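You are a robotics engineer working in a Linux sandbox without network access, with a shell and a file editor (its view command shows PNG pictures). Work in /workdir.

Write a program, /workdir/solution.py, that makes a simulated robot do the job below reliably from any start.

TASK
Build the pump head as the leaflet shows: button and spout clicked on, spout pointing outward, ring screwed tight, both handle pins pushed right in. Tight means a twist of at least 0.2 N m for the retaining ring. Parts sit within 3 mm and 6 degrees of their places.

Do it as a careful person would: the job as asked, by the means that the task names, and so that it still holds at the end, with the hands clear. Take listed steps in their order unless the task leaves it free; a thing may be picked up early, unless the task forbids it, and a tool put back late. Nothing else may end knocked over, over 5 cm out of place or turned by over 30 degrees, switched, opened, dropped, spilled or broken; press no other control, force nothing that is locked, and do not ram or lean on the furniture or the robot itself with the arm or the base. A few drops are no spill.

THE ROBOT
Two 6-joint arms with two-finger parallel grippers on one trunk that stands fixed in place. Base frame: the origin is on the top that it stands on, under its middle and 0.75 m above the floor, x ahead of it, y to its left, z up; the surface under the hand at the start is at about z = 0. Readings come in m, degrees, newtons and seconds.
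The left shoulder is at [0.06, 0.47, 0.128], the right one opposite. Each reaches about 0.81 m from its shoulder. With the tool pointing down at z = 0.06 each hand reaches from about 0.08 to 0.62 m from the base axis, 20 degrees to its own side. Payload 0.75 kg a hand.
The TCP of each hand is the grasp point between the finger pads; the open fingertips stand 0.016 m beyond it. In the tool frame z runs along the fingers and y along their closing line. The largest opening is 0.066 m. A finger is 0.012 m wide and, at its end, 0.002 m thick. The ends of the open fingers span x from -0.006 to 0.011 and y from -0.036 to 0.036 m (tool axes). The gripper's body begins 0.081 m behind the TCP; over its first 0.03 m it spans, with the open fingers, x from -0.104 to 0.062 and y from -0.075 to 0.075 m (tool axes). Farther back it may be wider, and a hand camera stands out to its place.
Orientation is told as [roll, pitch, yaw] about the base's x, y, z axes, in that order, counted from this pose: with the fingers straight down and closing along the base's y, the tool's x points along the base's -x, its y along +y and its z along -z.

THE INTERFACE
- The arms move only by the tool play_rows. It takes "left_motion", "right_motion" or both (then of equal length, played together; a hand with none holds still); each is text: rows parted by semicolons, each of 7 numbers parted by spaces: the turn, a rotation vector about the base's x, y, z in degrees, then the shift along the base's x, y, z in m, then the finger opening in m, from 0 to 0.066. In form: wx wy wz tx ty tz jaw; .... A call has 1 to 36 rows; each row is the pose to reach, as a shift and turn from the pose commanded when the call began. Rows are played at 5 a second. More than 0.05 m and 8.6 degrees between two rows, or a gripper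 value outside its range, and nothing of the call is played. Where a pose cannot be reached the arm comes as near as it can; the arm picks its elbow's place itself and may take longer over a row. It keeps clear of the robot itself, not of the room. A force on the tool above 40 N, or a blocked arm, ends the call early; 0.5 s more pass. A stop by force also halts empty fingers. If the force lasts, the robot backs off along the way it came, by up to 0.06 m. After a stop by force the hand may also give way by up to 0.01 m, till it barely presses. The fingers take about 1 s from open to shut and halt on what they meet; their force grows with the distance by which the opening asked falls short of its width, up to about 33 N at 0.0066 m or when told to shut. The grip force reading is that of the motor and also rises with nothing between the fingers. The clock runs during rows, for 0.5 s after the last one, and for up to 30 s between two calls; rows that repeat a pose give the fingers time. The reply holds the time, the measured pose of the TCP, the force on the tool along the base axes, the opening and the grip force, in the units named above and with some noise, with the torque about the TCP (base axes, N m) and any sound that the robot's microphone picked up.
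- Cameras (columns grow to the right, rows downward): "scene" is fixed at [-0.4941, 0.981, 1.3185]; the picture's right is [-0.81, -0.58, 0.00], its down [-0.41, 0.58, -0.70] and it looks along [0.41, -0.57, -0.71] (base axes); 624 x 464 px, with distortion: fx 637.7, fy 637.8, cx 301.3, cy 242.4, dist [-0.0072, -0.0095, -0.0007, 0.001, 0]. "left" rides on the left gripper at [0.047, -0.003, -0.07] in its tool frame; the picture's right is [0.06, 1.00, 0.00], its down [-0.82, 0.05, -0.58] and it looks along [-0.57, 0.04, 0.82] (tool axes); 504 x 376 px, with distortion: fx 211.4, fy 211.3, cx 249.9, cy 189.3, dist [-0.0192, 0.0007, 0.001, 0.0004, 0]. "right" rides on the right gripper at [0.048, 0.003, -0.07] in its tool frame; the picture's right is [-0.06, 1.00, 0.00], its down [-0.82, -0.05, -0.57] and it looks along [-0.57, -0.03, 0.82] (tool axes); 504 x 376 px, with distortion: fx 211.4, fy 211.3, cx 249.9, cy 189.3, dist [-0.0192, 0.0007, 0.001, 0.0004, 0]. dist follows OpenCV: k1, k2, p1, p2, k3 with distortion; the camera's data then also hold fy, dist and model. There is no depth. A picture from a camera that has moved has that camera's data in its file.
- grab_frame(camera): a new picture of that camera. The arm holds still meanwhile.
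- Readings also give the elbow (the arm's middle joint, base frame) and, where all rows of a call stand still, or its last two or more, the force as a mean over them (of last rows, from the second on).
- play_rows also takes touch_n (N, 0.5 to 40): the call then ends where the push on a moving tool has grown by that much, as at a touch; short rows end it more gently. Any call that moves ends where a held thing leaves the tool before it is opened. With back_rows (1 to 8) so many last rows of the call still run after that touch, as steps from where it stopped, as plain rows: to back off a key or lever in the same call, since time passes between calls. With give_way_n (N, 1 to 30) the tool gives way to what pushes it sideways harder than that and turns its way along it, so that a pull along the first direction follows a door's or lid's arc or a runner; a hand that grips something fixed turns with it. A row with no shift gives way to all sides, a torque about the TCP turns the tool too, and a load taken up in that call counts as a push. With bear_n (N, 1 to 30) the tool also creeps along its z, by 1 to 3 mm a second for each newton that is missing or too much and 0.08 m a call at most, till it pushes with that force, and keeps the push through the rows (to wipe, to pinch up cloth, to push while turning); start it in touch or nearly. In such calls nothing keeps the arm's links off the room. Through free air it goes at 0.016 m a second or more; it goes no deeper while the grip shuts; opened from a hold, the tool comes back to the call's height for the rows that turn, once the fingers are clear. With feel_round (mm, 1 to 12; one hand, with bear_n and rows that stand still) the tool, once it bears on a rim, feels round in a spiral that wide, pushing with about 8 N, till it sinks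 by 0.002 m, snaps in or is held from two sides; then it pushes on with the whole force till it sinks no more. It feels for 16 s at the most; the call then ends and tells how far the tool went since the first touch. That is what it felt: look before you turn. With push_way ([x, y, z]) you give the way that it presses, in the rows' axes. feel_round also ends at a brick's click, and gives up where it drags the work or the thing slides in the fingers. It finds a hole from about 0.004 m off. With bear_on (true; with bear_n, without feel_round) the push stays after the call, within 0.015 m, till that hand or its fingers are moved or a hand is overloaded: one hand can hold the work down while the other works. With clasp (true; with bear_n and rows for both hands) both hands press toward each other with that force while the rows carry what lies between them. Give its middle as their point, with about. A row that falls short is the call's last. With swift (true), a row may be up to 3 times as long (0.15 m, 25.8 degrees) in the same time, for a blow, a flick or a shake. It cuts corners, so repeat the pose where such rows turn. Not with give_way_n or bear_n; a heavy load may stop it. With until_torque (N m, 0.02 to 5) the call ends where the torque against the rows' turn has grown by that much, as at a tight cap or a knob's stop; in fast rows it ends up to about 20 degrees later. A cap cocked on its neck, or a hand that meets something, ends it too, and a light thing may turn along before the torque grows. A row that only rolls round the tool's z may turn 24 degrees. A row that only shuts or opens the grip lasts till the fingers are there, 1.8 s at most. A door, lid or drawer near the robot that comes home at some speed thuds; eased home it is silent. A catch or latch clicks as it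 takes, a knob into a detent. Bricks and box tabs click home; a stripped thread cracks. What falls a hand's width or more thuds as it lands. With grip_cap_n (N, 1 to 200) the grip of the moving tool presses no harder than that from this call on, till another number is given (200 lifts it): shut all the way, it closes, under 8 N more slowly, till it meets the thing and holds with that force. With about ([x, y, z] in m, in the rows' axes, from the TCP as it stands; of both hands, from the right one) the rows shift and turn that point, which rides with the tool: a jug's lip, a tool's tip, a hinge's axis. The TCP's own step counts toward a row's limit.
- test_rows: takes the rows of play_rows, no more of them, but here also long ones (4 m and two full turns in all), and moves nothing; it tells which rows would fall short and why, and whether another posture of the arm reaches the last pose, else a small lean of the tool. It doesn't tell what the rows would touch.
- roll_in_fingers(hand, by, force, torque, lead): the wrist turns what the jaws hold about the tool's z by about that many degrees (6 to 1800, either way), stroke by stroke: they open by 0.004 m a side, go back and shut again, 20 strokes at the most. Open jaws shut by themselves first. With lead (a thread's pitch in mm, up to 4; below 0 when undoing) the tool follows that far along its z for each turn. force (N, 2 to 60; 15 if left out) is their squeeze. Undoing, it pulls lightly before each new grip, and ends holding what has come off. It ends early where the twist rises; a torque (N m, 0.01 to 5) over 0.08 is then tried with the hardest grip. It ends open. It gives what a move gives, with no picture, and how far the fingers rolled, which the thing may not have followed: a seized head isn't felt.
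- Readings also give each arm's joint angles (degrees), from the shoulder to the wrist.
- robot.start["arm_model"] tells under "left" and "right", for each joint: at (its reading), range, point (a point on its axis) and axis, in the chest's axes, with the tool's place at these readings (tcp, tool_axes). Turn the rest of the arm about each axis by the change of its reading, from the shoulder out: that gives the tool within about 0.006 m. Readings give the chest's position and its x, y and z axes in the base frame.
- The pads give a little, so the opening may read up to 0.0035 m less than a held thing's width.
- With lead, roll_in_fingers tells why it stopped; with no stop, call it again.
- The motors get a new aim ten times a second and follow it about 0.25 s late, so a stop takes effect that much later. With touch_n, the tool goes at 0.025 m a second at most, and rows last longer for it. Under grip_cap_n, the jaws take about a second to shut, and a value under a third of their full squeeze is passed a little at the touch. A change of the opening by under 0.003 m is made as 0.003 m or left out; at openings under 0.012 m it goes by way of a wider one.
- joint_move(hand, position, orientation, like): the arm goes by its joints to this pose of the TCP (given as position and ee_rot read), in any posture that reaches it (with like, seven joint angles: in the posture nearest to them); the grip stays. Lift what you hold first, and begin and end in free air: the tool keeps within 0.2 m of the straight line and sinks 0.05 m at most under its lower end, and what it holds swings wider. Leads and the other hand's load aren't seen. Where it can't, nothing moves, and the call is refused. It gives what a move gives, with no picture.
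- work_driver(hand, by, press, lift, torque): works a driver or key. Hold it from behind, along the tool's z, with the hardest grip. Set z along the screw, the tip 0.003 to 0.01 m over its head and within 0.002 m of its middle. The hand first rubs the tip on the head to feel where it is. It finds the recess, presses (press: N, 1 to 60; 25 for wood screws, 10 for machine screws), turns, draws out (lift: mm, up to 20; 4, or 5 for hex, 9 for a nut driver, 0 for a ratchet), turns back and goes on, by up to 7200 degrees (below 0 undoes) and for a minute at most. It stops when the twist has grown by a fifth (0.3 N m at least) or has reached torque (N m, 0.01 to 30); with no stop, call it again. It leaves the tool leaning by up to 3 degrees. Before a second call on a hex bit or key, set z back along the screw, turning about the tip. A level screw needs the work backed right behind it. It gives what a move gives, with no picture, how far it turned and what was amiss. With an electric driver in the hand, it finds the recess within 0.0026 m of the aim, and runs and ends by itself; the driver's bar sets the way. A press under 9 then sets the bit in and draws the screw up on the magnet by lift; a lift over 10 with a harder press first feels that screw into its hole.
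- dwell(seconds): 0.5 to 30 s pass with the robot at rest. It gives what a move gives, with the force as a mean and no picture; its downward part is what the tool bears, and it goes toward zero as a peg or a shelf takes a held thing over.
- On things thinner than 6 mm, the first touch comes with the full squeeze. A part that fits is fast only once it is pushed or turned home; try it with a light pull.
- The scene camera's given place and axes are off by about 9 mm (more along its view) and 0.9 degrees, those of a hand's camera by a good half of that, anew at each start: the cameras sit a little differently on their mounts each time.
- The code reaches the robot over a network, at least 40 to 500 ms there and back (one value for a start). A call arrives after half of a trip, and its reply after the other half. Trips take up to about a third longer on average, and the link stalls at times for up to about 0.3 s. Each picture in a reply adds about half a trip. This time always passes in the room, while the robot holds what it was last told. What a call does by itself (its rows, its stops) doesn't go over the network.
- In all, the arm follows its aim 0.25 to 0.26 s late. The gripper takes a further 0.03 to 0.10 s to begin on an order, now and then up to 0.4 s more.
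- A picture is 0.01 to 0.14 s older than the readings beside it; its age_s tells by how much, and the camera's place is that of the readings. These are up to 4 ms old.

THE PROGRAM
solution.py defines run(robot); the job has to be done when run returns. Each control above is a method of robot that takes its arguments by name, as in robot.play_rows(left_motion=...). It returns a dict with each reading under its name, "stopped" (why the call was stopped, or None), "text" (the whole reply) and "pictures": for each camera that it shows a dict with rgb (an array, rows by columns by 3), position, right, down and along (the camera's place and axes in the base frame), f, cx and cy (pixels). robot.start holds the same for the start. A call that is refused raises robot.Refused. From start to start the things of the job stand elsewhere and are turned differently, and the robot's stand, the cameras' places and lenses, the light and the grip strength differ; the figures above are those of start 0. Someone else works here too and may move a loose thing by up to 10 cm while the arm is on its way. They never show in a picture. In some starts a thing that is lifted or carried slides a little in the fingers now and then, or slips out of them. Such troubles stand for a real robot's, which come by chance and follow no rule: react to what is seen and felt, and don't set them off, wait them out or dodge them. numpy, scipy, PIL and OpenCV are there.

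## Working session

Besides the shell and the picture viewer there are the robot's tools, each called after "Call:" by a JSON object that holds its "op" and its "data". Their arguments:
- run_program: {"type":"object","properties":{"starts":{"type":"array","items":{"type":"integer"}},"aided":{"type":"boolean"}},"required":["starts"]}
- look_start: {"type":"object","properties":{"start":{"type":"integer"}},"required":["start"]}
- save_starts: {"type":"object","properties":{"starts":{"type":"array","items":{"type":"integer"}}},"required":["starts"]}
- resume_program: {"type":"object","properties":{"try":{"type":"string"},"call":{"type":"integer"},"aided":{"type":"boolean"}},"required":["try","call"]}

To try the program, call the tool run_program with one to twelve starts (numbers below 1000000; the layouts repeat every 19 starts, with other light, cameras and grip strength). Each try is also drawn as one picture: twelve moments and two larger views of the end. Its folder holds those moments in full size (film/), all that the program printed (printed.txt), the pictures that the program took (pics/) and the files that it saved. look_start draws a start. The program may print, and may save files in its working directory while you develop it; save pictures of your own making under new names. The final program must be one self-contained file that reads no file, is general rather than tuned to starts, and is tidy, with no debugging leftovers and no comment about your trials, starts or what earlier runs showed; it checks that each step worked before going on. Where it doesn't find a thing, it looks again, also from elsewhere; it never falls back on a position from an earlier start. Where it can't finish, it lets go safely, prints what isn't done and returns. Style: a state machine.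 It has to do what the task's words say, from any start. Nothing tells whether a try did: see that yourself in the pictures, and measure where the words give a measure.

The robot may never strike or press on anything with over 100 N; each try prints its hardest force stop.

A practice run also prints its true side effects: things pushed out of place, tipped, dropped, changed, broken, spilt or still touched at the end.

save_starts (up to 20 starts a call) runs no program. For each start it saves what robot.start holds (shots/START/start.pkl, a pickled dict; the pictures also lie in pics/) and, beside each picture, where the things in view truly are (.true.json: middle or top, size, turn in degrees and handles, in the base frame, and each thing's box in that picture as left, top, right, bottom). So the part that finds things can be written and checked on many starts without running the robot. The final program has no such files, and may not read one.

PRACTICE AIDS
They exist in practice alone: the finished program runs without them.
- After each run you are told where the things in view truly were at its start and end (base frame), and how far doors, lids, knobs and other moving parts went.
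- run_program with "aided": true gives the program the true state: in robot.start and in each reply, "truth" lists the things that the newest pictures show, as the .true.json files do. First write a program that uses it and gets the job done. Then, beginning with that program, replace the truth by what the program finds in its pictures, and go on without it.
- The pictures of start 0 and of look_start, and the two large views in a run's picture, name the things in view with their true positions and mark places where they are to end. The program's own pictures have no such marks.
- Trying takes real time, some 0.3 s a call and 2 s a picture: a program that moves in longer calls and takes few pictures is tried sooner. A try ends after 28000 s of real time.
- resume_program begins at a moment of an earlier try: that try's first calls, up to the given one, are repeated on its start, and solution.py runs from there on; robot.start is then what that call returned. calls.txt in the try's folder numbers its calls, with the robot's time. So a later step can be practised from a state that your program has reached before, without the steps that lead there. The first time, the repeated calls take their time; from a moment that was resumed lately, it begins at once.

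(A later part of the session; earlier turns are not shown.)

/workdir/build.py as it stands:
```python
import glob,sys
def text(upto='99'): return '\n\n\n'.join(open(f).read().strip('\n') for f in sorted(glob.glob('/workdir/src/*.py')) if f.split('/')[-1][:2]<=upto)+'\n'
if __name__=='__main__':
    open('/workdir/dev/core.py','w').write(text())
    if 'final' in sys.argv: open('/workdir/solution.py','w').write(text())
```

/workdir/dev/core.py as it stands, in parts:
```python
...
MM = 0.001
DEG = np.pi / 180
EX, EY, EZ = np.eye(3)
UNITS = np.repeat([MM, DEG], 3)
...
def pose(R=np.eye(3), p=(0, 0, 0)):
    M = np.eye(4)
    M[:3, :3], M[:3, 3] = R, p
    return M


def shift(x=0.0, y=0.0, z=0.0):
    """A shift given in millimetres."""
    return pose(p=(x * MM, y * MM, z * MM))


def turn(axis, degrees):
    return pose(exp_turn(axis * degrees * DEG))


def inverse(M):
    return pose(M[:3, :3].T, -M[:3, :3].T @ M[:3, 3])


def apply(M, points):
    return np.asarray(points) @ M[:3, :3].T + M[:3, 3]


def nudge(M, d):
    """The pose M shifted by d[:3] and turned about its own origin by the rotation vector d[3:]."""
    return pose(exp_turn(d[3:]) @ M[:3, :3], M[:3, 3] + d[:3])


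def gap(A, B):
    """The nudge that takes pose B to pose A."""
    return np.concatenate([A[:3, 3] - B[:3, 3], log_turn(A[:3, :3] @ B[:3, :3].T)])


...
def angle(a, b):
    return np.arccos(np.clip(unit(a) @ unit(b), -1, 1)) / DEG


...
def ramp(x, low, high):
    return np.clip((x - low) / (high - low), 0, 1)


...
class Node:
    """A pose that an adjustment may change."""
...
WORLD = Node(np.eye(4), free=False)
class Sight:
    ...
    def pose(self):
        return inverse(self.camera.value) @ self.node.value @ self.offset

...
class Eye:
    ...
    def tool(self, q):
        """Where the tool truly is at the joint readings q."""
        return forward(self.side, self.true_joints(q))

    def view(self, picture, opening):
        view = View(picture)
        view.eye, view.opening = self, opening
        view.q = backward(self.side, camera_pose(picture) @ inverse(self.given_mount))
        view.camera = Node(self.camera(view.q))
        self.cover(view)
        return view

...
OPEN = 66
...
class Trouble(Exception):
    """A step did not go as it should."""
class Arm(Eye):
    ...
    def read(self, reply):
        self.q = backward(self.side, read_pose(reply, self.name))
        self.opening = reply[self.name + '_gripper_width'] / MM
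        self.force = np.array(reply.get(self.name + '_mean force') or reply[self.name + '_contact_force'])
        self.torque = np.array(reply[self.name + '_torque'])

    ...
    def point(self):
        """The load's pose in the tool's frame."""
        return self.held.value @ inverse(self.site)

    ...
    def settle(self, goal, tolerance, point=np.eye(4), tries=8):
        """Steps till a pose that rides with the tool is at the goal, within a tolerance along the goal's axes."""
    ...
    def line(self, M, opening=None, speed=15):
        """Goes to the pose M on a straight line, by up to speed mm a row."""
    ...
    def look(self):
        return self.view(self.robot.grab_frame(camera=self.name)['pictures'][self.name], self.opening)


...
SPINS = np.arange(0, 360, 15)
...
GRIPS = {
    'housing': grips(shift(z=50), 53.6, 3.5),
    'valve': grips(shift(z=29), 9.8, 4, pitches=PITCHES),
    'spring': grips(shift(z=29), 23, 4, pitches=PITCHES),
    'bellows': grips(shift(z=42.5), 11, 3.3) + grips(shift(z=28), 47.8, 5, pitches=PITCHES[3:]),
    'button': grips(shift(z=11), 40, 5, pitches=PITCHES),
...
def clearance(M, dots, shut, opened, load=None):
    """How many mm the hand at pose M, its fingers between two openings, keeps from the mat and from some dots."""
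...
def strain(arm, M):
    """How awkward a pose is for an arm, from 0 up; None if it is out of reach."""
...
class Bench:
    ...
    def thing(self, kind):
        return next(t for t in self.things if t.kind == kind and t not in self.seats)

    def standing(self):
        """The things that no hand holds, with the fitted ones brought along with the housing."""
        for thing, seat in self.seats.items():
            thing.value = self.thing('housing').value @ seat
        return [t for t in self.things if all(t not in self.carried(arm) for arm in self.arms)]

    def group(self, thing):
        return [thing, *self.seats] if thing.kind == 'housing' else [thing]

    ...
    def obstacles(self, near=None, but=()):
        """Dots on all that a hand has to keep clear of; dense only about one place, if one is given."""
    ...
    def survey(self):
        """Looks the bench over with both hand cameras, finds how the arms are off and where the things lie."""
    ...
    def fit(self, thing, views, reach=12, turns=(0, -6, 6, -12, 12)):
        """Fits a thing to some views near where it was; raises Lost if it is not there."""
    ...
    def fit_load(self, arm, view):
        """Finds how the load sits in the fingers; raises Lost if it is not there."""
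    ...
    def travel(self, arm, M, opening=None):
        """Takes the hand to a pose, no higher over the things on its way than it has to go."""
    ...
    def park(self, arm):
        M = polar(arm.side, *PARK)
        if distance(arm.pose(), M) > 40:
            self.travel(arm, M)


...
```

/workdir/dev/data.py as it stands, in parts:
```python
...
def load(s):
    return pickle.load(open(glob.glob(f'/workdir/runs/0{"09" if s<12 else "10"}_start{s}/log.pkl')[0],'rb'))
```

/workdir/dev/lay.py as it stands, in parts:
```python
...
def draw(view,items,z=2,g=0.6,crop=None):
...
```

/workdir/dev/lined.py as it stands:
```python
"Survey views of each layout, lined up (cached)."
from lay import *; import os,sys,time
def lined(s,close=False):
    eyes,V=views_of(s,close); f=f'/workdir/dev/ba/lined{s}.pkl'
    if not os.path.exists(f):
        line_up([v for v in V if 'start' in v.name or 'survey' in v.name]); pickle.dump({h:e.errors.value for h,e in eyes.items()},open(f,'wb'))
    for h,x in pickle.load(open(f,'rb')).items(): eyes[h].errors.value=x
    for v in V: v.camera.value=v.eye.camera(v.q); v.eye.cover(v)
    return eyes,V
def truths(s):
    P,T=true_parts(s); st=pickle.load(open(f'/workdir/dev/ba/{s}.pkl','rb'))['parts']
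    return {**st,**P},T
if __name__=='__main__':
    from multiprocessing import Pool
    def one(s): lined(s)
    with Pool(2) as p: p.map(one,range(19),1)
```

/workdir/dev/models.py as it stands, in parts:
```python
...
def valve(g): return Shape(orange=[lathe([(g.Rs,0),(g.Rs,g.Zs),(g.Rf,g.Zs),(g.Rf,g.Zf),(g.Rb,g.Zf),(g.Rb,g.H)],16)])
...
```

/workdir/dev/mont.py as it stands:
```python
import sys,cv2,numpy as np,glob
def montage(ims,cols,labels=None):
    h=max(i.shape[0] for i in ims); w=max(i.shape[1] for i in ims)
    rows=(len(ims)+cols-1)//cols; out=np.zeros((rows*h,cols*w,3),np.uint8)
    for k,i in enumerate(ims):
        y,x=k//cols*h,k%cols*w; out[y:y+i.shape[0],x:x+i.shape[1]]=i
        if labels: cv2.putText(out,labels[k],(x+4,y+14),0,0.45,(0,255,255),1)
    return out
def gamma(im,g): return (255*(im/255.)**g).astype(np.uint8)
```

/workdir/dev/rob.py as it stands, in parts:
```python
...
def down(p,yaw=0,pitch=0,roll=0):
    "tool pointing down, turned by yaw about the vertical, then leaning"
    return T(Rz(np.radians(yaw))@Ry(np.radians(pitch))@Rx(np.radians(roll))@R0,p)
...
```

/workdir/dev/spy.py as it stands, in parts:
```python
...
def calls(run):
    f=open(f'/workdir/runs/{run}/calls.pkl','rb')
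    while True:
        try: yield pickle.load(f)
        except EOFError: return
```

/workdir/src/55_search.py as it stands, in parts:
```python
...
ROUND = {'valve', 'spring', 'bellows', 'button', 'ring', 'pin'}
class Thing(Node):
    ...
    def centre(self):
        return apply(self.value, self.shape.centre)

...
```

Call:
{"op": "run_program", "data": {"starts": [2], "aided": true}}

```text
start 2: the program ran to its end; ended at 96 s after 86 calls; force stops 0; side effects: none; picture: runs/016_start2/film.png
truly, at the start (base frame, m): pump housing middle [0.272, 0.025, 0.027], turned 107.0 degrees; air valve middle [0.453, -0.009, 0.017], turned 157.0 degrees; pump spring middle [0.405, -0.001, 0.017], turned -123.0 degrees; pump bellows middle [0.451, -0.103, 0.023], turned -85.0 degrees; carrying handle middle [0.326, -0.176, 0.008], turned -87.0 degrees; handle pin middle [0.366, 0.246, 0.016], turned 93.0 degrees; handle pin middle [0.366, 0.171, 0.016], turned 93.0 degrees; pump button middle [0.125, -0.08, 0.009], turned 162.0 degrees; retaining ring middle [0.301, -0.355, 0.01], turned 133.0 degrees; pouring spout middle [0.316, 0.365, 0.007], turned -5.0 degrees; leaflet middle [0.611, 0.04, 0.133], turned -90.0 degrees
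truly, at the end (base frame, m): pump housing middle [0.272, 0.025, 0.027], turned 107.0 degrees; air valve middle [0.453, -0.009, 0.017], turned 157.0 degrees; pump spring middle [0.405, -0.001, 0.017], turned -123.0 degrees; pump bellows middle [0.451, -0.103, 0.023], turned -85.0 degrees; carrying handle middle [0.326, -0.176, 0.008], turned -87.0 degrees; handle pin middle [0.366, 0.246, 0.016], turned 93.0 degrees; handle pin middle [0.366, 0.171, 0.016], turned 93.0 degrees; pump button middle [0.125, -0.08, 0.009], turned 162.0 degrees; retaining ring middle [0.301, -0.355, 0.01], turned 133.0 degrees; pouring spout middle [0.316, 0.365, 0.007], turned -5.0 degrees; bezel ring middle [0.369, 0.59, 0.006], turned -90.0 degrees
-90 0 | -90 0 26 (80, 'meet the other arm')
-90 0 | 90 0 26 (70, 'meet the other arm')
-90 0 | 0 0 26 (80, 'meet the other arm')
-90 0 | 180 0 26 (80, 'meet the other arm')
-90 0 | -90 25 26 (10, 'meet the other arm')
-90 0 | 90 25 26 (10, 'meet the other arm')
-90 0 | 0 25 26 (10, 'meet the other arm')
-90 0 | 180 25 26 (10, 'meet the other arm')
-90 0 | -90 45 26 every row is in reach
-90 0 | 90 45 26 every row is in reach
90 0 | -90 0 26 (10, 'meet the other arm')
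90 0 | 90 0 26 (10, 'meet the other arm')
90 0 | 0 0 26 (10, 'meet the other arm')
90 0 | 180 0 26 (10, 'meet the other arm')
90 0 | -90 25 26 every row is in reach
90 0 | 90 25 26 every row is in reach
90 0 | 0 25 26 every row is in reach
90 0 | 180 25 26 every row is in reach
90 0 | -90 45 26 every row is in reach
90 0 | 90 45 26 every row is in reach
-90 20 | -90 0 26 (20, 'meet the other arm')
-90 20 | 90 0 26 (20, 'meet the other arm')
-90 20 | 0 0 26 (20, 'meet the other arm')
-90 20 | 180 0 26 (20, 'meet the other arm')
-90 20 | -90 25 26 every row is in reach
-90 20 | 90 25 26 every row is in reach
-90 20 | 0 25 26 every row is in reach
-90 20 | 180 25 26 every row is in reach
-90 20 | -90 45 26 every row is in reach
-90 20 | 90 45 26 every row is in reach
90 20 | -90 0 26 (-10, 'meet the other arm')
90 20 | 90 0 26 (-10, 'meet the other arm')
90 20 | 0 0 26 (-10, 'meet the other arm')
90 20 | 180 0 26 (-10, 'meet the other arm')
90 20 | -90 25 26 every row is in reach
90 20 | 90 25 26 every row is in reach
90 20 | 0 25 26 every row is in reach
90 20 | 180 25 26 every row is in reach
90 20 | -90 45 26 every row is in reach
90 20 | 90 45 26 every row is in reach
-90 35 | -90 0 26 (-20, 'meet the other arm')
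-90 35 | 90 0 26 (-20, 'meet the other arm')
-90 35 | 0 0 26 (-10, 'meet the other arm')
-90 35 | 180 0 26 (-20, 'meet the other arm')
-90 35 | -90 25 26 every row is in reach
-90 35 | 90 25 26 every row is in reach
-90 35 | 0 25 26 every row is in reach
-90 35 | 180 25 26 every row is in reach
-90 35 | -90 45 26 every row is in reach
-90 35 | 90 45 26 every row is in reach
```

```bash
cd /workdir && export OMP_NUM_THREADS=1 OPENBLAS_NUM_THREADS=1
cat > src/85_hands.py <<'E'
# ------------------------------------------------------------------------------- taking and setting down

def wide(grip):
    """The opening with which a grip is approached."""
    return min(OPEN, grip.width + 12)


class Hands(Bench):
    """Plans and makes the moves with which things are taken, carried and set down."""

    def cost(self, arm, M, grip, dots, opened):
        """How awkward and how cramped a grip is with the tool at pose M; None if it will not do."""
        awkward = strain(arm, M)
        if awkward is not None:
            room = clearance(M, dots, grip.width, opened)
            return awkward + 2 * ramp(room, 7, 0) ** 2 if room > 0.3 else None

    def takings(self, thing):
        """The ways to take a thing where it lies, easiest first: cost, arm and grip."""
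        dots = self.obstacles(thing.centre(), self.group(thing))
        options = [(self.cost(arm, thing.value @ grip.tool, grip, dots, wide(grip)), arm, grip)
                   for grip in self.grips(thing) if (thing.value @ grip.tool)[2, 2] < -0.6 for arm in self.arms]
        return sorted((option for option in options if option[0] is not None), key=lambda option: option[0])

    def grips(self, thing):
        return GRIPS[thing.kind]

    def plan(self, thing, goals, takings):
        """The easiest way to bring a thing to one of some poses with one grip: cost, arm, grip and goal; or None."""
        dots, best = self.obstacles(apply(goals[0], thing.shape.centre), self.group(thing)), None
        for first, arm, grip in takings:
            for goal in goals if best is None or first < best[0] else []:
                M = goal @ grip.tool
                second = self.cost(arm, M, grip, dots, grip.width + 4) if M[2, 2] < -0.6 else None
                if second is not None and (best is None or first + 2 * second < best[0]):
                    best = first + 2 * second, arm, grip, goal
        return best

    def take(self, arm, thing, grip):
        """Looks at a thing from close by, closes the fingers on it and checks that they hold it."""
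        self.park(arm.other)
        views, opened = [], wide(grip)
        for back, reach in ((50, 25), (22, 4)):
            M = thing.value @ grip.tool @ shift(z=-back)
            arm.line(M) if views else self.travel(arm, M, opened)
            views.append(arm.look())
            self.fit(thing, views, reach)
            self.square(arm, thing, grip, M)
        arm.settle(thing.value @ grip.tool @ shift(z=-14), [1.2, 1, 3, 2, 2, 3], tries=3)
        arm.line(thing.value @ grip.tool, speed=5)
        arm.settle(thing.value @ grip.tool, [1, 1, 0.8, 2, 2, 3], tries=4)
        arm.grip(0)
        if abs(arm.opening + 1.5 - grip.width) > 3.5:
            width = arm.opening
            arm.grip(opened)
            arm.line(arm.pose() @ shift(z=-40))
            raise Trouble(f'the fingers closed to {width:.1f} mm on the {thing.kind}')
        miss = gap(inverse(arm.pose()) @ thing.value @ grip.site, grip.held)
        arm.load, arm.site, arm.held = thing, grip.site, Node(nudge(grip.held, miss * [1, 0, 1, 0, 1, 0]))
        arm.line(shift(z=22) @ arm.pose(), speed=6)
        self.fit_load(arm, arm.look())

    def square(self, arm, thing, grip, M):
        """Turns a round thing's pose about its own axis, which no picture can tell, to suit the tool's pose M."""
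        if thing.kind in ROUND:
            thing.value = thing.value @ turn(EZ, gap(inverse(thing.value) @ M, grip.tool)[5] / DEG)

    def let_go(self, arm, wider=8):
        """Opens the fingers and draws them back from the load."""
        arm.load.value = arm.pose() @ arm.point()
        arm.load = None
        arm.grip(min(OPEN, arm.opening + 1.5 + wider))
        arm.line(arm.pose() @ shift(z=-30), speed=8)

    def set_down(self, arm, goal):
        """Stands the load on the mat."""
        self.travel(arm, shift(z=18) @ goal @ inverse(arm.point()))
        self.fit_load(arm, arm.look())
        arm.line(shift(z=-1.5) @ goal @ inverse(arm.point()), speed=4)
        self.let_go(arm)
E
python3 build.py && cat > dev/exp.py <<'E'
"Dev only: checkpoints and reports for experiments."
import sys,time,io,os,glob; from core import *; from spy import *; import core
class P(pickle.Pickler):
    def persistent_id(s,o): return 'robot' if isinstance(o,Spy) else 'world' if o is WORLD else None
class U(pickle.Unpickler):
    def persistent_load(s,k): return s.robot if k=='robot' else WORLD
def save(b,tag):
    with open(f'state_{tag}.pkl','wb') as f: P(f).dump((b.robot.n,b))
    print(f'== {tag} at call {b.robot.n}, {b.robot.last.get("clock",0):.0f} s')
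def restore(robot,run,tag):
    u=U(open(f'/workdir/runs/{run}/state_{tag}.pkl','rb')); u.robot=robot; n,b=u.load()
    if robot: robot.n=n
    return b
def true(robot,name):
    return [(t['centre'],t['yaw'],t['tilt'],t['foot_top_z']) for t in robot.truth or [] if name in t['name']]
def snap(b,view,name,z=2):
    from lay import draw
    b.standing(); items=[(t.shape,t.value) for t in b.things]
    cv2.imwrite(f'{name}.png',draw(view,items,z))
E
cat > solution.py <<'E'
import sys; sys.path.insert(0,'/workdir/dev')
from exp import *
def run(robot):
    robot=Spy(robot); b=Hands(robot); t=time.process_time(); b.survey(); print([(t.kind,round(t.score,2)) for t in b.things],time.process_time()-t)
    save(b,'survey')
    h=b.thing('housing'); c=h.value[:3,3]/MM
    goals=[shift(c[0]-10,0,0)@turn(EZ,a) for a in (0,180)]
    cost,arm,grip,goal=b.plan(h,goals,b.takings(h)); print(cost,arm.name)
    b.take(arm,h,grip); print('held',arm.opening,h.score,h.paint,gap(arm.held.value,grip.held)/UNITS,arm.force)
    b.set_down(arm,goal); v=arm.look(); b.fit(h,[v]); print(h.score,h.paint,gap(h.value,goal)/UNITS,true(robot,'housing')); snap(b,v,'housing')
    save(b,'housing')
    th=b.thing('valve'); goals=[h.value@shift(z=8)@turn(EZ,a) for a in SPINS]
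    t=time.process_time(); cost,arm,grip,goal=b.plan(th,goals,b.takings(th)); print(cost,arm.name,time.process_time()-t)
    b.take(arm,th,grip); print('held',arm.opening,th.score,th.paint,gap(arm.held.value,grip.held)/UNITS,true(robot,'valve'))
    b.travel(arm,shift(z=60)@goal@inverse(arm.point())); v=arm.look(); b.fit_load(arm,v); b.fit(h,[v]); print(h.score,h.paint,th.score,gap(arm.held.value,grip.held)/UNITS,true(robot,'valve')); snap(b,v,'valve')
    save(b,'valve')
E
```

```text
(no output)
```

Call:
{"op": "run_program", "data": {"starts": [2,4,8], "aided": true}}

```text
start 2: the program ran to its end; ended at 213 s after 101 calls; force stops 0; side effects: pump valve is still touched; picture: runs/017_start2/film.png
truly, at the start (base frame, m): pump housing middle [0.272, 0.025, 0.027], turned 107.0 degrees; air valve middle [0.453, -0.009, 0.017], turned 157.0 degrees; pump spring middle [0.405, -0.001, 0.017], turned -123.0 degrees; pump bellows middle [0.451, -0.103, 0.023], turned -85.0 degrees; carrying handle middle [0.326, -0.176, 0.008], turned -87.0 degrees; handle pin middle [0.366, 0.246, 0.016], turned 93.0 degrees; handle pin middle [0.366, 0.171, 0.016], turned 93.0 degrees; pump button middle [0.125, -0.08, 0.009], turned 162.0 degrees; retaining ring middle [0.301, -0.355, 0.01], turned 133.0 degrees; pouring spout middle [0.316, 0.365, 0.007], turned -5.0 degrees; leaflet middle [0.611, 0.04, 0.133], turned -90.0 degrees
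truly, at the end (base frame, m): pump housing middle [0.26, -0.004, 0.027], turned 90.0 degrees; air valve middle [0.261, -0.004, 0.08], turned -75.0 degrees; pump bellows middle [0.451, -0.103, 0.023], turned -85.0 degrees; carrying handle middle [0.326, -0.176, 0.008], turned -87.0 degrees; handle pin middle [0.366, 0.246, 0.016], turned 93.0 degrees; handle pin middle [0.366, 0.171, 0.016], turned 93.0 degrees; pump button middle [0.125, -0.08, 0.009], turned 162.0 degrees; retaining ring middle [0.301, -0.355, 0.01], turned 133.0 degrees; pouring spout middle [0.316, 0.365, 0.007], turned -5.0 degrees; bezel ring middle [0.369, 0.59, 0.006], turned -90.0 degrees; push button middle [0.274, 0.636, 0.008], turned -90.0 degrees; bezel ring middle [0.369, 0.675, 0.006], turned -90.0 degrees; leaflet middle [0.611, 0.04, 0.133], turned -90.0 degrees
[('tray', np.float64(0.52)), ('housing', np.float64(0.44)), ('handle', np.float64(0.58)), ('ring', np.float64(0.77)), ('button', np.float64(0.65)), ('bellows', np.float64(0.66)), ('valve', np.float64(0.63)), ('pin', np.float64(0.52)), ('pin', np.float64(0.5)), ('spout', np.float64(0.67)), ('spring', np.float64(0.61))] 25.924357727
== survey at call 56, 107 s
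1.1499058545277225 left
held 54.0 0.41276980076073955 0.791124871001032 [-0.71 -0.28 -0.75  0.16 -0.3  -0.15] [ 4.8 -9.2 -0.8]
0.4569309510813411 0.8248974008207934 [-1.6   0.05  0.88 -0.13  0.17  0.58] [([0.26, -0.004, 0.027], 90.0, 0, [0.0, 0.054])]
== housing at call 75, 0 s
3.539149530331224 right 1.397345284
held 8.5 0.46097576539851326 0.841967664258686 [ 2.48  0.04  5.75  0.03 -1.07 -0.01] [([0.451, -0.009, 0.034], 157.0, 1, [0.017, 0.051])]
0.44897623583803986 0.8054695562435501 0.5581286178283882 [ 3.12  0.02  5.7   0.15 -0.17 -0.03] [([0.261, -0.004, 0.08], -75.0, 1, [0.063, 0.097])]
== valve at call 101, 0 s

start 4: the program ran to its end; ended at 210 s after 90 calls; force stops 0; side effects: pump valve is still touched; picture: runs/017_start4/film.png
truly, at the start (base frame, m): pump housing middle [0.251, 0.019, 0.027], turned -162.0 degrees; air valve middle [0.448, 0.151, 0.017], turned 93.0 degrees; pump spring middle [0.443, 0.255, 0.017], turned -100.0 degrees; pump bellows middle [0.189, -0.279, 0.023], turned 105.0 degrees; carrying handle middle [0.376, -0.186, 0.008], turned 180.0 degrees; handle pin middle [0.366, 0.246, 0.016], turned 93.0 degrees; handle pin middle [0.366, 0.171, 0.016], turned 93.0 degrees; pump button middle [0.148, -0.152, 0.009], turned 45.0 degrees; retaining ring middle [0.289, -0.298, 0.01], turned 61.0 degrees; pouring spout middle [0.224, 0.321, 0.007], turned 3.0 degrees; leaflet middle [0.607, -0.027, 0.133], turned -93.0 degrees
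truly, at the end (base frame, m): pump housing middle [0.246, -0.002, 0.027], turned 88.0 degrees; air valve middle [0.241, -0.002, 0.088], turned -14.0 degrees; pump spring middle [0.443, 0.255, 0.017], turned -100.0 degrees; pump bellows middle [0.189, -0.279, 0.023], turned 105.0 degrees; carrying handle middle [0.376, -0.186, 0.008], turned 180.0 degrees; handle pin middle [0.366, 0.246, 0.016], turned 93.0 degrees; handle pin middle [0.366, 0.171, 0.016], turned 93.0 degrees; pump button middle [0.148, -0.152, 0.009], turned 45.0 degrees; retaining ring middle [0.289, -0.298, 0.01], turned 61.0 degrees; pouring spout middle [0.224, 0.321, 0.007], turned 3.0 degrees; leaflet middle [0.607, -0.027, 0.133], turned -93.0 degrees
[('tray', np.float64(0.58)), ('housing', np.float64(0.38)), ('handle', np.float64(0.55)), ('ring', np.float64(0.74)), ('button', np.float64(0.59)), ('bellows', np.float64(0.61)), ('valve', np.float64(0.62)), ('pin', np.float64(0.5)), ('pin', np.float64(0.48)), ('spout', np.float64(0.6)), ('spring', np.float64(0.61))] 25.734268743
== survey at call 56, 118 s
1.1360888850237456 left
held 54.199999999999996 0.3514765195223904 0.8811870694223637 [ 1.29 -0.12 -0.04  0.79 -0.05  0.02] [-0.7  1.6 -3.7]
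0.3781631337023127 0.803374373005016 [ 4.08 -2.15  0.68 -0.32  0.11 -1.04] [([0.246, -0.002, 0.027], 88.0, 0, [0.0, 0.054])]
== housing at call 77, 0 s
2.2513664424557858 left 2.039176155
held 8.7 0.47920474050950884 0.9113057989153107 [-4.26  0.15  7.87 -0.15  6.23  0.01] [([0.448, 0.15, 0.039], 92.0, 1, [0.022, 0.056])]
0.4233137324127615 0.9265500794912559 0.5728975544229781 [-2.16  0.06  4.72 -0.06  6.64  0.  ] [([0.241, -0.002, 0.088], -14.0, 6, [0.07, 0.105])]
== valve at call 90, 0 s

start 8: the program ran to its end; ended at 216 s after 93 calls; force stops 0; side effects: pump valve is still touched; picture: runs/017_start8/film.png
truly, at the start (base frame, m): pump housing middle [0.174, -0.013, 0.027], turned -75.0 degrees; air valve middle [0.321, -0.116, 0.017], turned -165.0 degrees; pump spring middle [0.267, 0.091, 0.017], turned -73.0 degrees; pump bellows middle [0.353, 0.015, 0.023], turned -76.0 degrees; carrying handle middle [0.363, -0.315, 0.008], turned 34.0 degrees; handle pin middle [0.266, 0.246, 0.016], turned 93.0 degrees; handle pin middle [0.266, 0.171, 0.016], turned 93.0 degrees; pump button middle [0.25, -0.155, 0.009], turned 173.0 degrees; retaining ring middle [0.209, -0.311, 0.01], turned 26.0 degrees; pouring spout middle [0.182, 0.279, 0.015], turned 151.0 degrees; leaflet middle [0.521, 0.03, 0.133], turned -92.0 degrees
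truly, at the end (base frame, m): pump housing middle [0.163, 0.002, 0.027], turned -88.0 degrees; air valve middle [0.163, 0.001, 0.084], turned -42.0 degrees; pump spring middle [0.267, 0.091, 0.017], turned -73.0 degrees; pump bellows middle [0.353, 0.015, 0.023], turned -76.0 degrees; carrying handle middle [0.363, -0.315, 0.008], turned 34.0 degrees; handle pin middle [0.266, 0.246, 0.016], turned 93.0 degrees; handle pin middle [0.266, 0.171, 0.016], turned 93.0 degrees; retaining ring middle [0.209, -0.311, 0.01], turned 26.0 degrees; pouring spout middle [0.182, 0.279, 0.015], turned 151.0 degrees; bezel ring middle [0.269, 0.59, 0.006], turned -90.0 degrees; bezel ring middle [0.269, 0.675, 0.006], turned -90.0 degrees; leaflet middle [0.521, 0.03, 0.133], turned -92.0 degrees
[('tray', np.float64(0.54)), ('housing', np.float64(0.41)), ('handle', np.float64(0.62)), ('ring', np.float64(0.62)), ('button', np.float64(0.64)), ('bellows', np.float64(0.61)), ('valve', np.float64(0.67)), ('pin', np.float64(0.52)), ('pin', np.float64(0.51)), ('spout', np.float64(0.38)), ('spring', np.float64(0.65))] 24.549265677
== survey at call 56, 120 s
1.4018599718186344 right
held 54.0 0.46007637525013856 0.8625490196078431 [ 1.29  0.17  1.19 -0.53  0.71 -0.23] [-0.1 -0.4 -3.3]
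0.4207262571254068 0.8549019607843139 [-0.79  0.61  0.49  0.05  0.5   0.77] [([0.163, 0.002, 0.027], -88.0, 0, [0.0, 0.054])]
== housing at call 77, 0 s
3.4984041448220697 right 1.5927578030000014
held 8.399999999999999 0.5383230709098394 0.775110044017607 [ 0.31  0.12  0.33 -0.11 -2.27  0.03] [([0.321, -0.116, 0.039], -165.0, 0, [0.021, 0.056])]
0.48564473989390833 0.742684766214178 0.5205965147920696 [ 0.57  0.22  0.17 -0.03 -0.9   0.04] [([0.163, 0.001, 0.084], -42.0, 1, [0.066, 0.101])]
== valve at call 93, 0 s
```

```bash
cd /workdir/dev && python3 -c "
from mont import *
ims=[cv2.imread(f'../runs/017_start{s}/valve.png')[60:620,220:800] for s in (2,4,8)]
cv2.imwrite('../v/a.png',montage(ims,3))"
```

```text
(no output)
```

View /workdir/v/a.png

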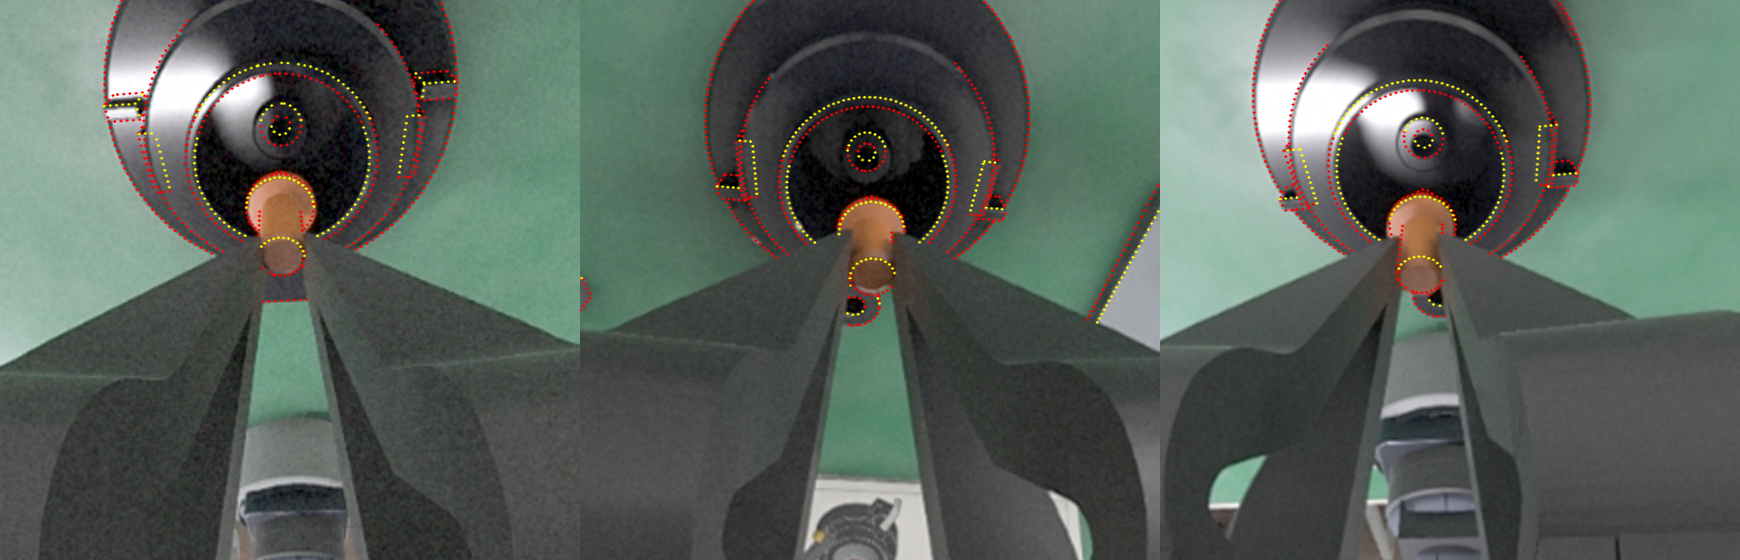

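```bash
cd /workdir/dev && export OMP_NUM_THREADS=1 OPENBLAS_NUM_THREADS=1 && cat > e1.py <<'E'
from exp import *; from mont import *
ims=[]
for s in (2,4,8):
    run=f'017_start{s}'; b=restore(None,run,'valve'); arm=[a for a in b.arms if a.load][0]; n0=[c for c in (75,77)][s!=2]
    for n,name,k,r in calls(run):
        if n<=n0: continue
        if name=='grab_frame':
            v=arm.view(r['pictures'][arm.name],arm.opening); t=[t for t in r['truth'] if 'valve' in t['name']][0]; T=arm.tool(v.q)
            print(s,n,'valve in tool',apply(inverse(T),t['centre'])/MM,'tool z %.1f tilt %.1f'%(T[2,3]/MM,angle(T[:3,2],-EZ)),t['foot_top_z'],t['tilt'])
            ims.append(cv2.resize(gamma(v.rgb[100:260,170:330,::-1],.6),None,fx=2.2,fy=2.2,interpolation=cv2.INTER_CUBIC))
        else:
            if arm.name+'_position' in r:
                arm.read(r)
                if s==2: print('   ',n,'z %.1f'%(arm.pose()[2,3]/MM),arm.opening,r[arm.name+'_grip_force'],arm.force)
cv2.imwrite('../v/a.png',montage(ims,4))
E
python3 e1.py
```

```text
    76 z 239.6 66.0 0.0 [ 1.  -0.2  0.6]
    77 z 239.5 66.0 0.1 [ 1.5 -1.4  0.7]
    78 z 239.5 66.0 0.1 [1.9 0.1 0.1]
    79 z 239.5 66.0 0.1 [ 0.8 -0.5  0.7]
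    80 z 244.8 21.9 0.0 [-6.9 -2.4 -3.7]
    81 z 194.3 21.9 0.0 [-9.2 -6.9 -3.7]
    82 z 106.8 21.9 0.0 [-12.7 -15.3  -3.1]
    83 z 88.5 21.9 0.0 [-3.7 -5.6 -3.4]
2 84 valve in tool [10.71 -3.02 70.59] tool z 88.4 tilt 9.7 [0.0, 0.034] 0
    85 z 58.5 21.9 0.1 [-3.4 -4.1 -2.6]
2 86 valve in tool [11.57 -1.2  39.91] tool z 58.3 tilt 9.5 [0.0, 0.034] 0
    87 z 60.5 21.9 0.0 [ -9.7 -13.   -2.6]
    88 z 60.7 21.9 0.0 [3.3 3.2 1.2]
    89 z 57.5 21.9 0.1 [ -9.8 -12.5  -3. ]
    90 z 35.6 21.9 0.0 [-6.6 -8.6 -3.2]
    91 z 43.4 21.9 0.0 [-8.3 -9.8 -2.2]
    92 z 44.0 21.9 0.0 [ 1.3 -0.4  0.3]
    93 z 44.6 21.9 0.0 [-10.8 -13.7  -2.3]
    94 z 46.3 21.9 0.0 [6.7 7.3 2.7]
    95 z 47.7 8.5 28.8 [-5.57 -7.31  0.46]
    96 z 66.7 8.5 29.3 [3.2 5.5 0.5]
2 97 valve in tool [17.67 -2.39 29.24] tool z 65.6 tilt 9.0 [0.017, 0.051] 1
    98 z 115.3 8.5 29.2 [13.6 16.6  1.5]
    99 z 115.7 8.5 29.3 [ 7.9 14.  -0.5]
    100 z 110.2 8.5 29.1 [ 0.7  0.6 -0.9]
2 101 valve in tool [ 4.08  3.36 29.66] tool z 109.9 tilt 9.0 [0.063, 0.097] 1
4 79 valve in tool [ 1.66  5.19 70.51] tool z 87.5 tilt 0.6 [0.0, 0.034] 0
4 81 valve in tool [ 2.52  4.74 42.67] tool z 59.6 tilt 0.5 [0.0, 0.034] 0
4 87 valve in tool [ 0.57  5.2  24.56] tool z 63.5 tilt 0.9 [0.022, 0.056] 1
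4 90 valve in tool [ 8.69 -0.01 24.64] tool z 113.4 tilt 6.0 [0.07, 0.105] 6
8 80 valve in tool [ 4.57  2.75 71.87] tool z 88.6 tilt 9.8 [0.0, 0.034] 0
8 82 valve in tool [ 4.62  1.32 41.82] tool z 59.0 tilt 9.3 [0.0, 0.034] 0
8 89 valve in tool [ 6.69  2.28 22.35] tool z 62.1 tilt 9.0 [0.021, 0.056] 0
8 93 valve in tool [ 2.69 -0.99 23.35] tool z 107.5 tilt 8.0 [0.066, 0.101] 1
```

View /workdir/v/a.png

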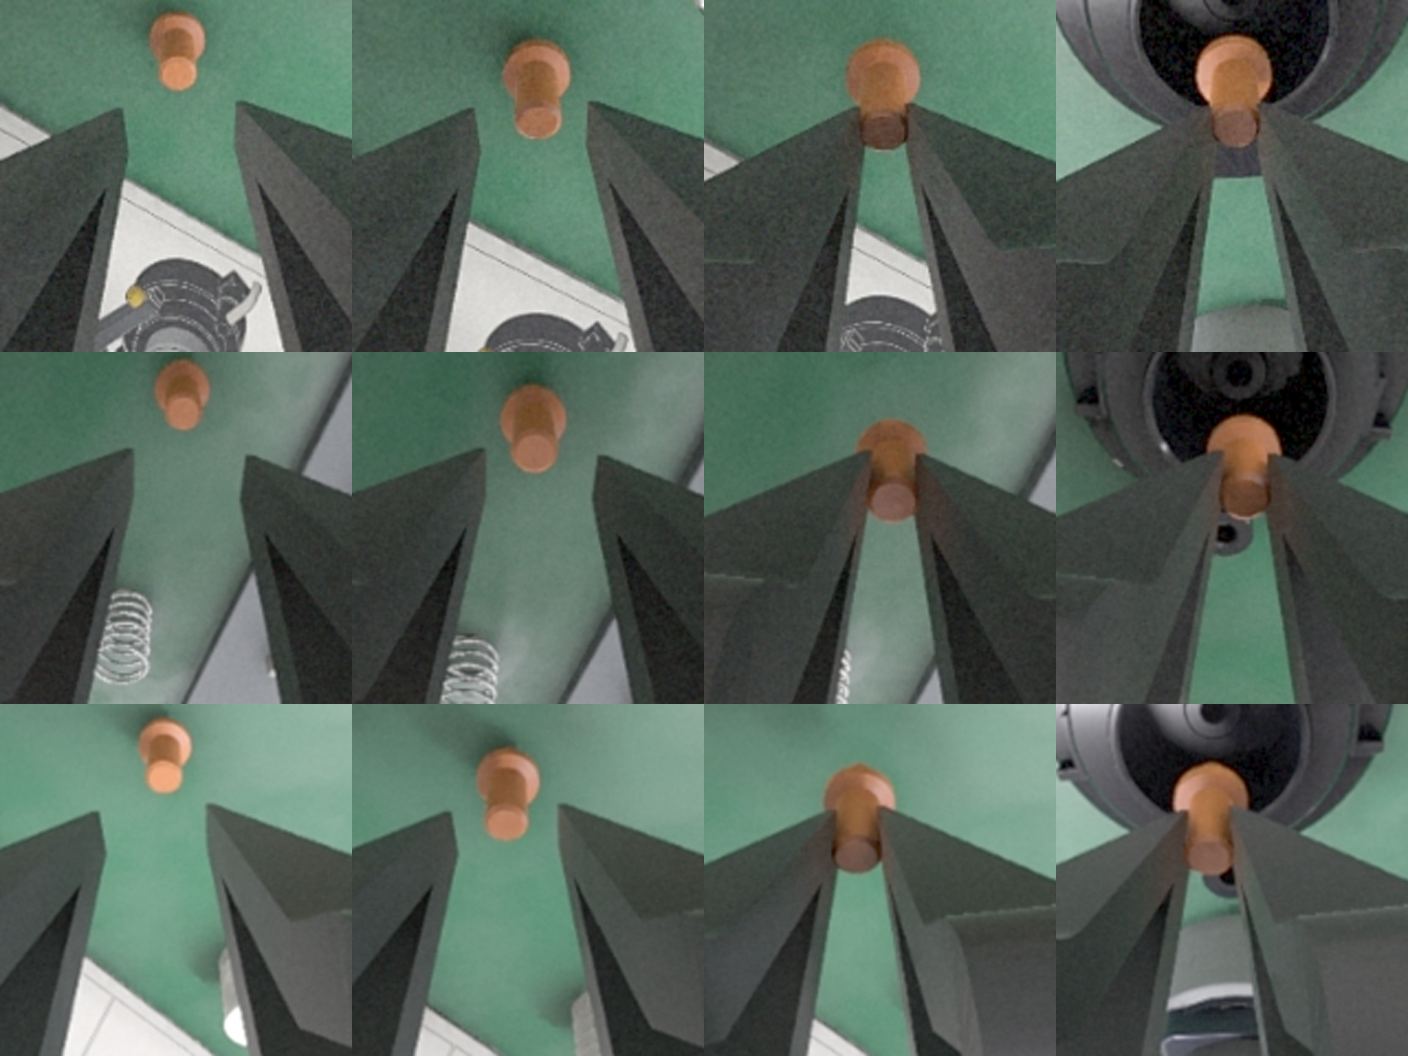

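```bash
cd /workdir && ls src dev && wc -l src/*.py
```

```text
dev:
__pycache__
ba
cal.py
core.py
cover.py
crops.py
cu.py
d1.py
d2.py
d3.py
d4.py
d5.py
d6.py
data.py
dims.pkl
dims.py
e1.py
exp.py
fing0.py
fing1.py
fric.npy
fric.py
fric0.py
fric2.py
fric3.py
fric4.py
fric5.py
hand.py
hous.pkl
hous1.py
hous2.py
k1.py
k2.py
k3.py
k4.py
k5.py
kin.py
lay.py
lined.py
m1.py
m2.py
models.py
mont.py
rob.py
spy.py
t1.py
t2.py
t3.py
t4.py
t5.py
t6.py
t7.py
tray0.py
vis.py

src:
00_head.py
10_poses.py
20_mesh.py
30_models.py
40_views.py
50_fit.py
55_search.py
60_kinematics.py
65_eye.py
70_arm.py
75_grips.py
80_bench.py
85_hands.py
   16 src/00_head.py
   68 src/10_poses.py
   86 src/20_mesh.py
   60 src/30_models.py
  156 src/40_views.py
  131 src/50_fit.py
  199 src/55_search.py
   62 src/60_kinematics.py
  115 src/65_eye.py
  148 src/70_arm.py
   64 src/75_grips.py
  170 src/80_bench.py
   80 src/85_hands.py
 1355 total
```

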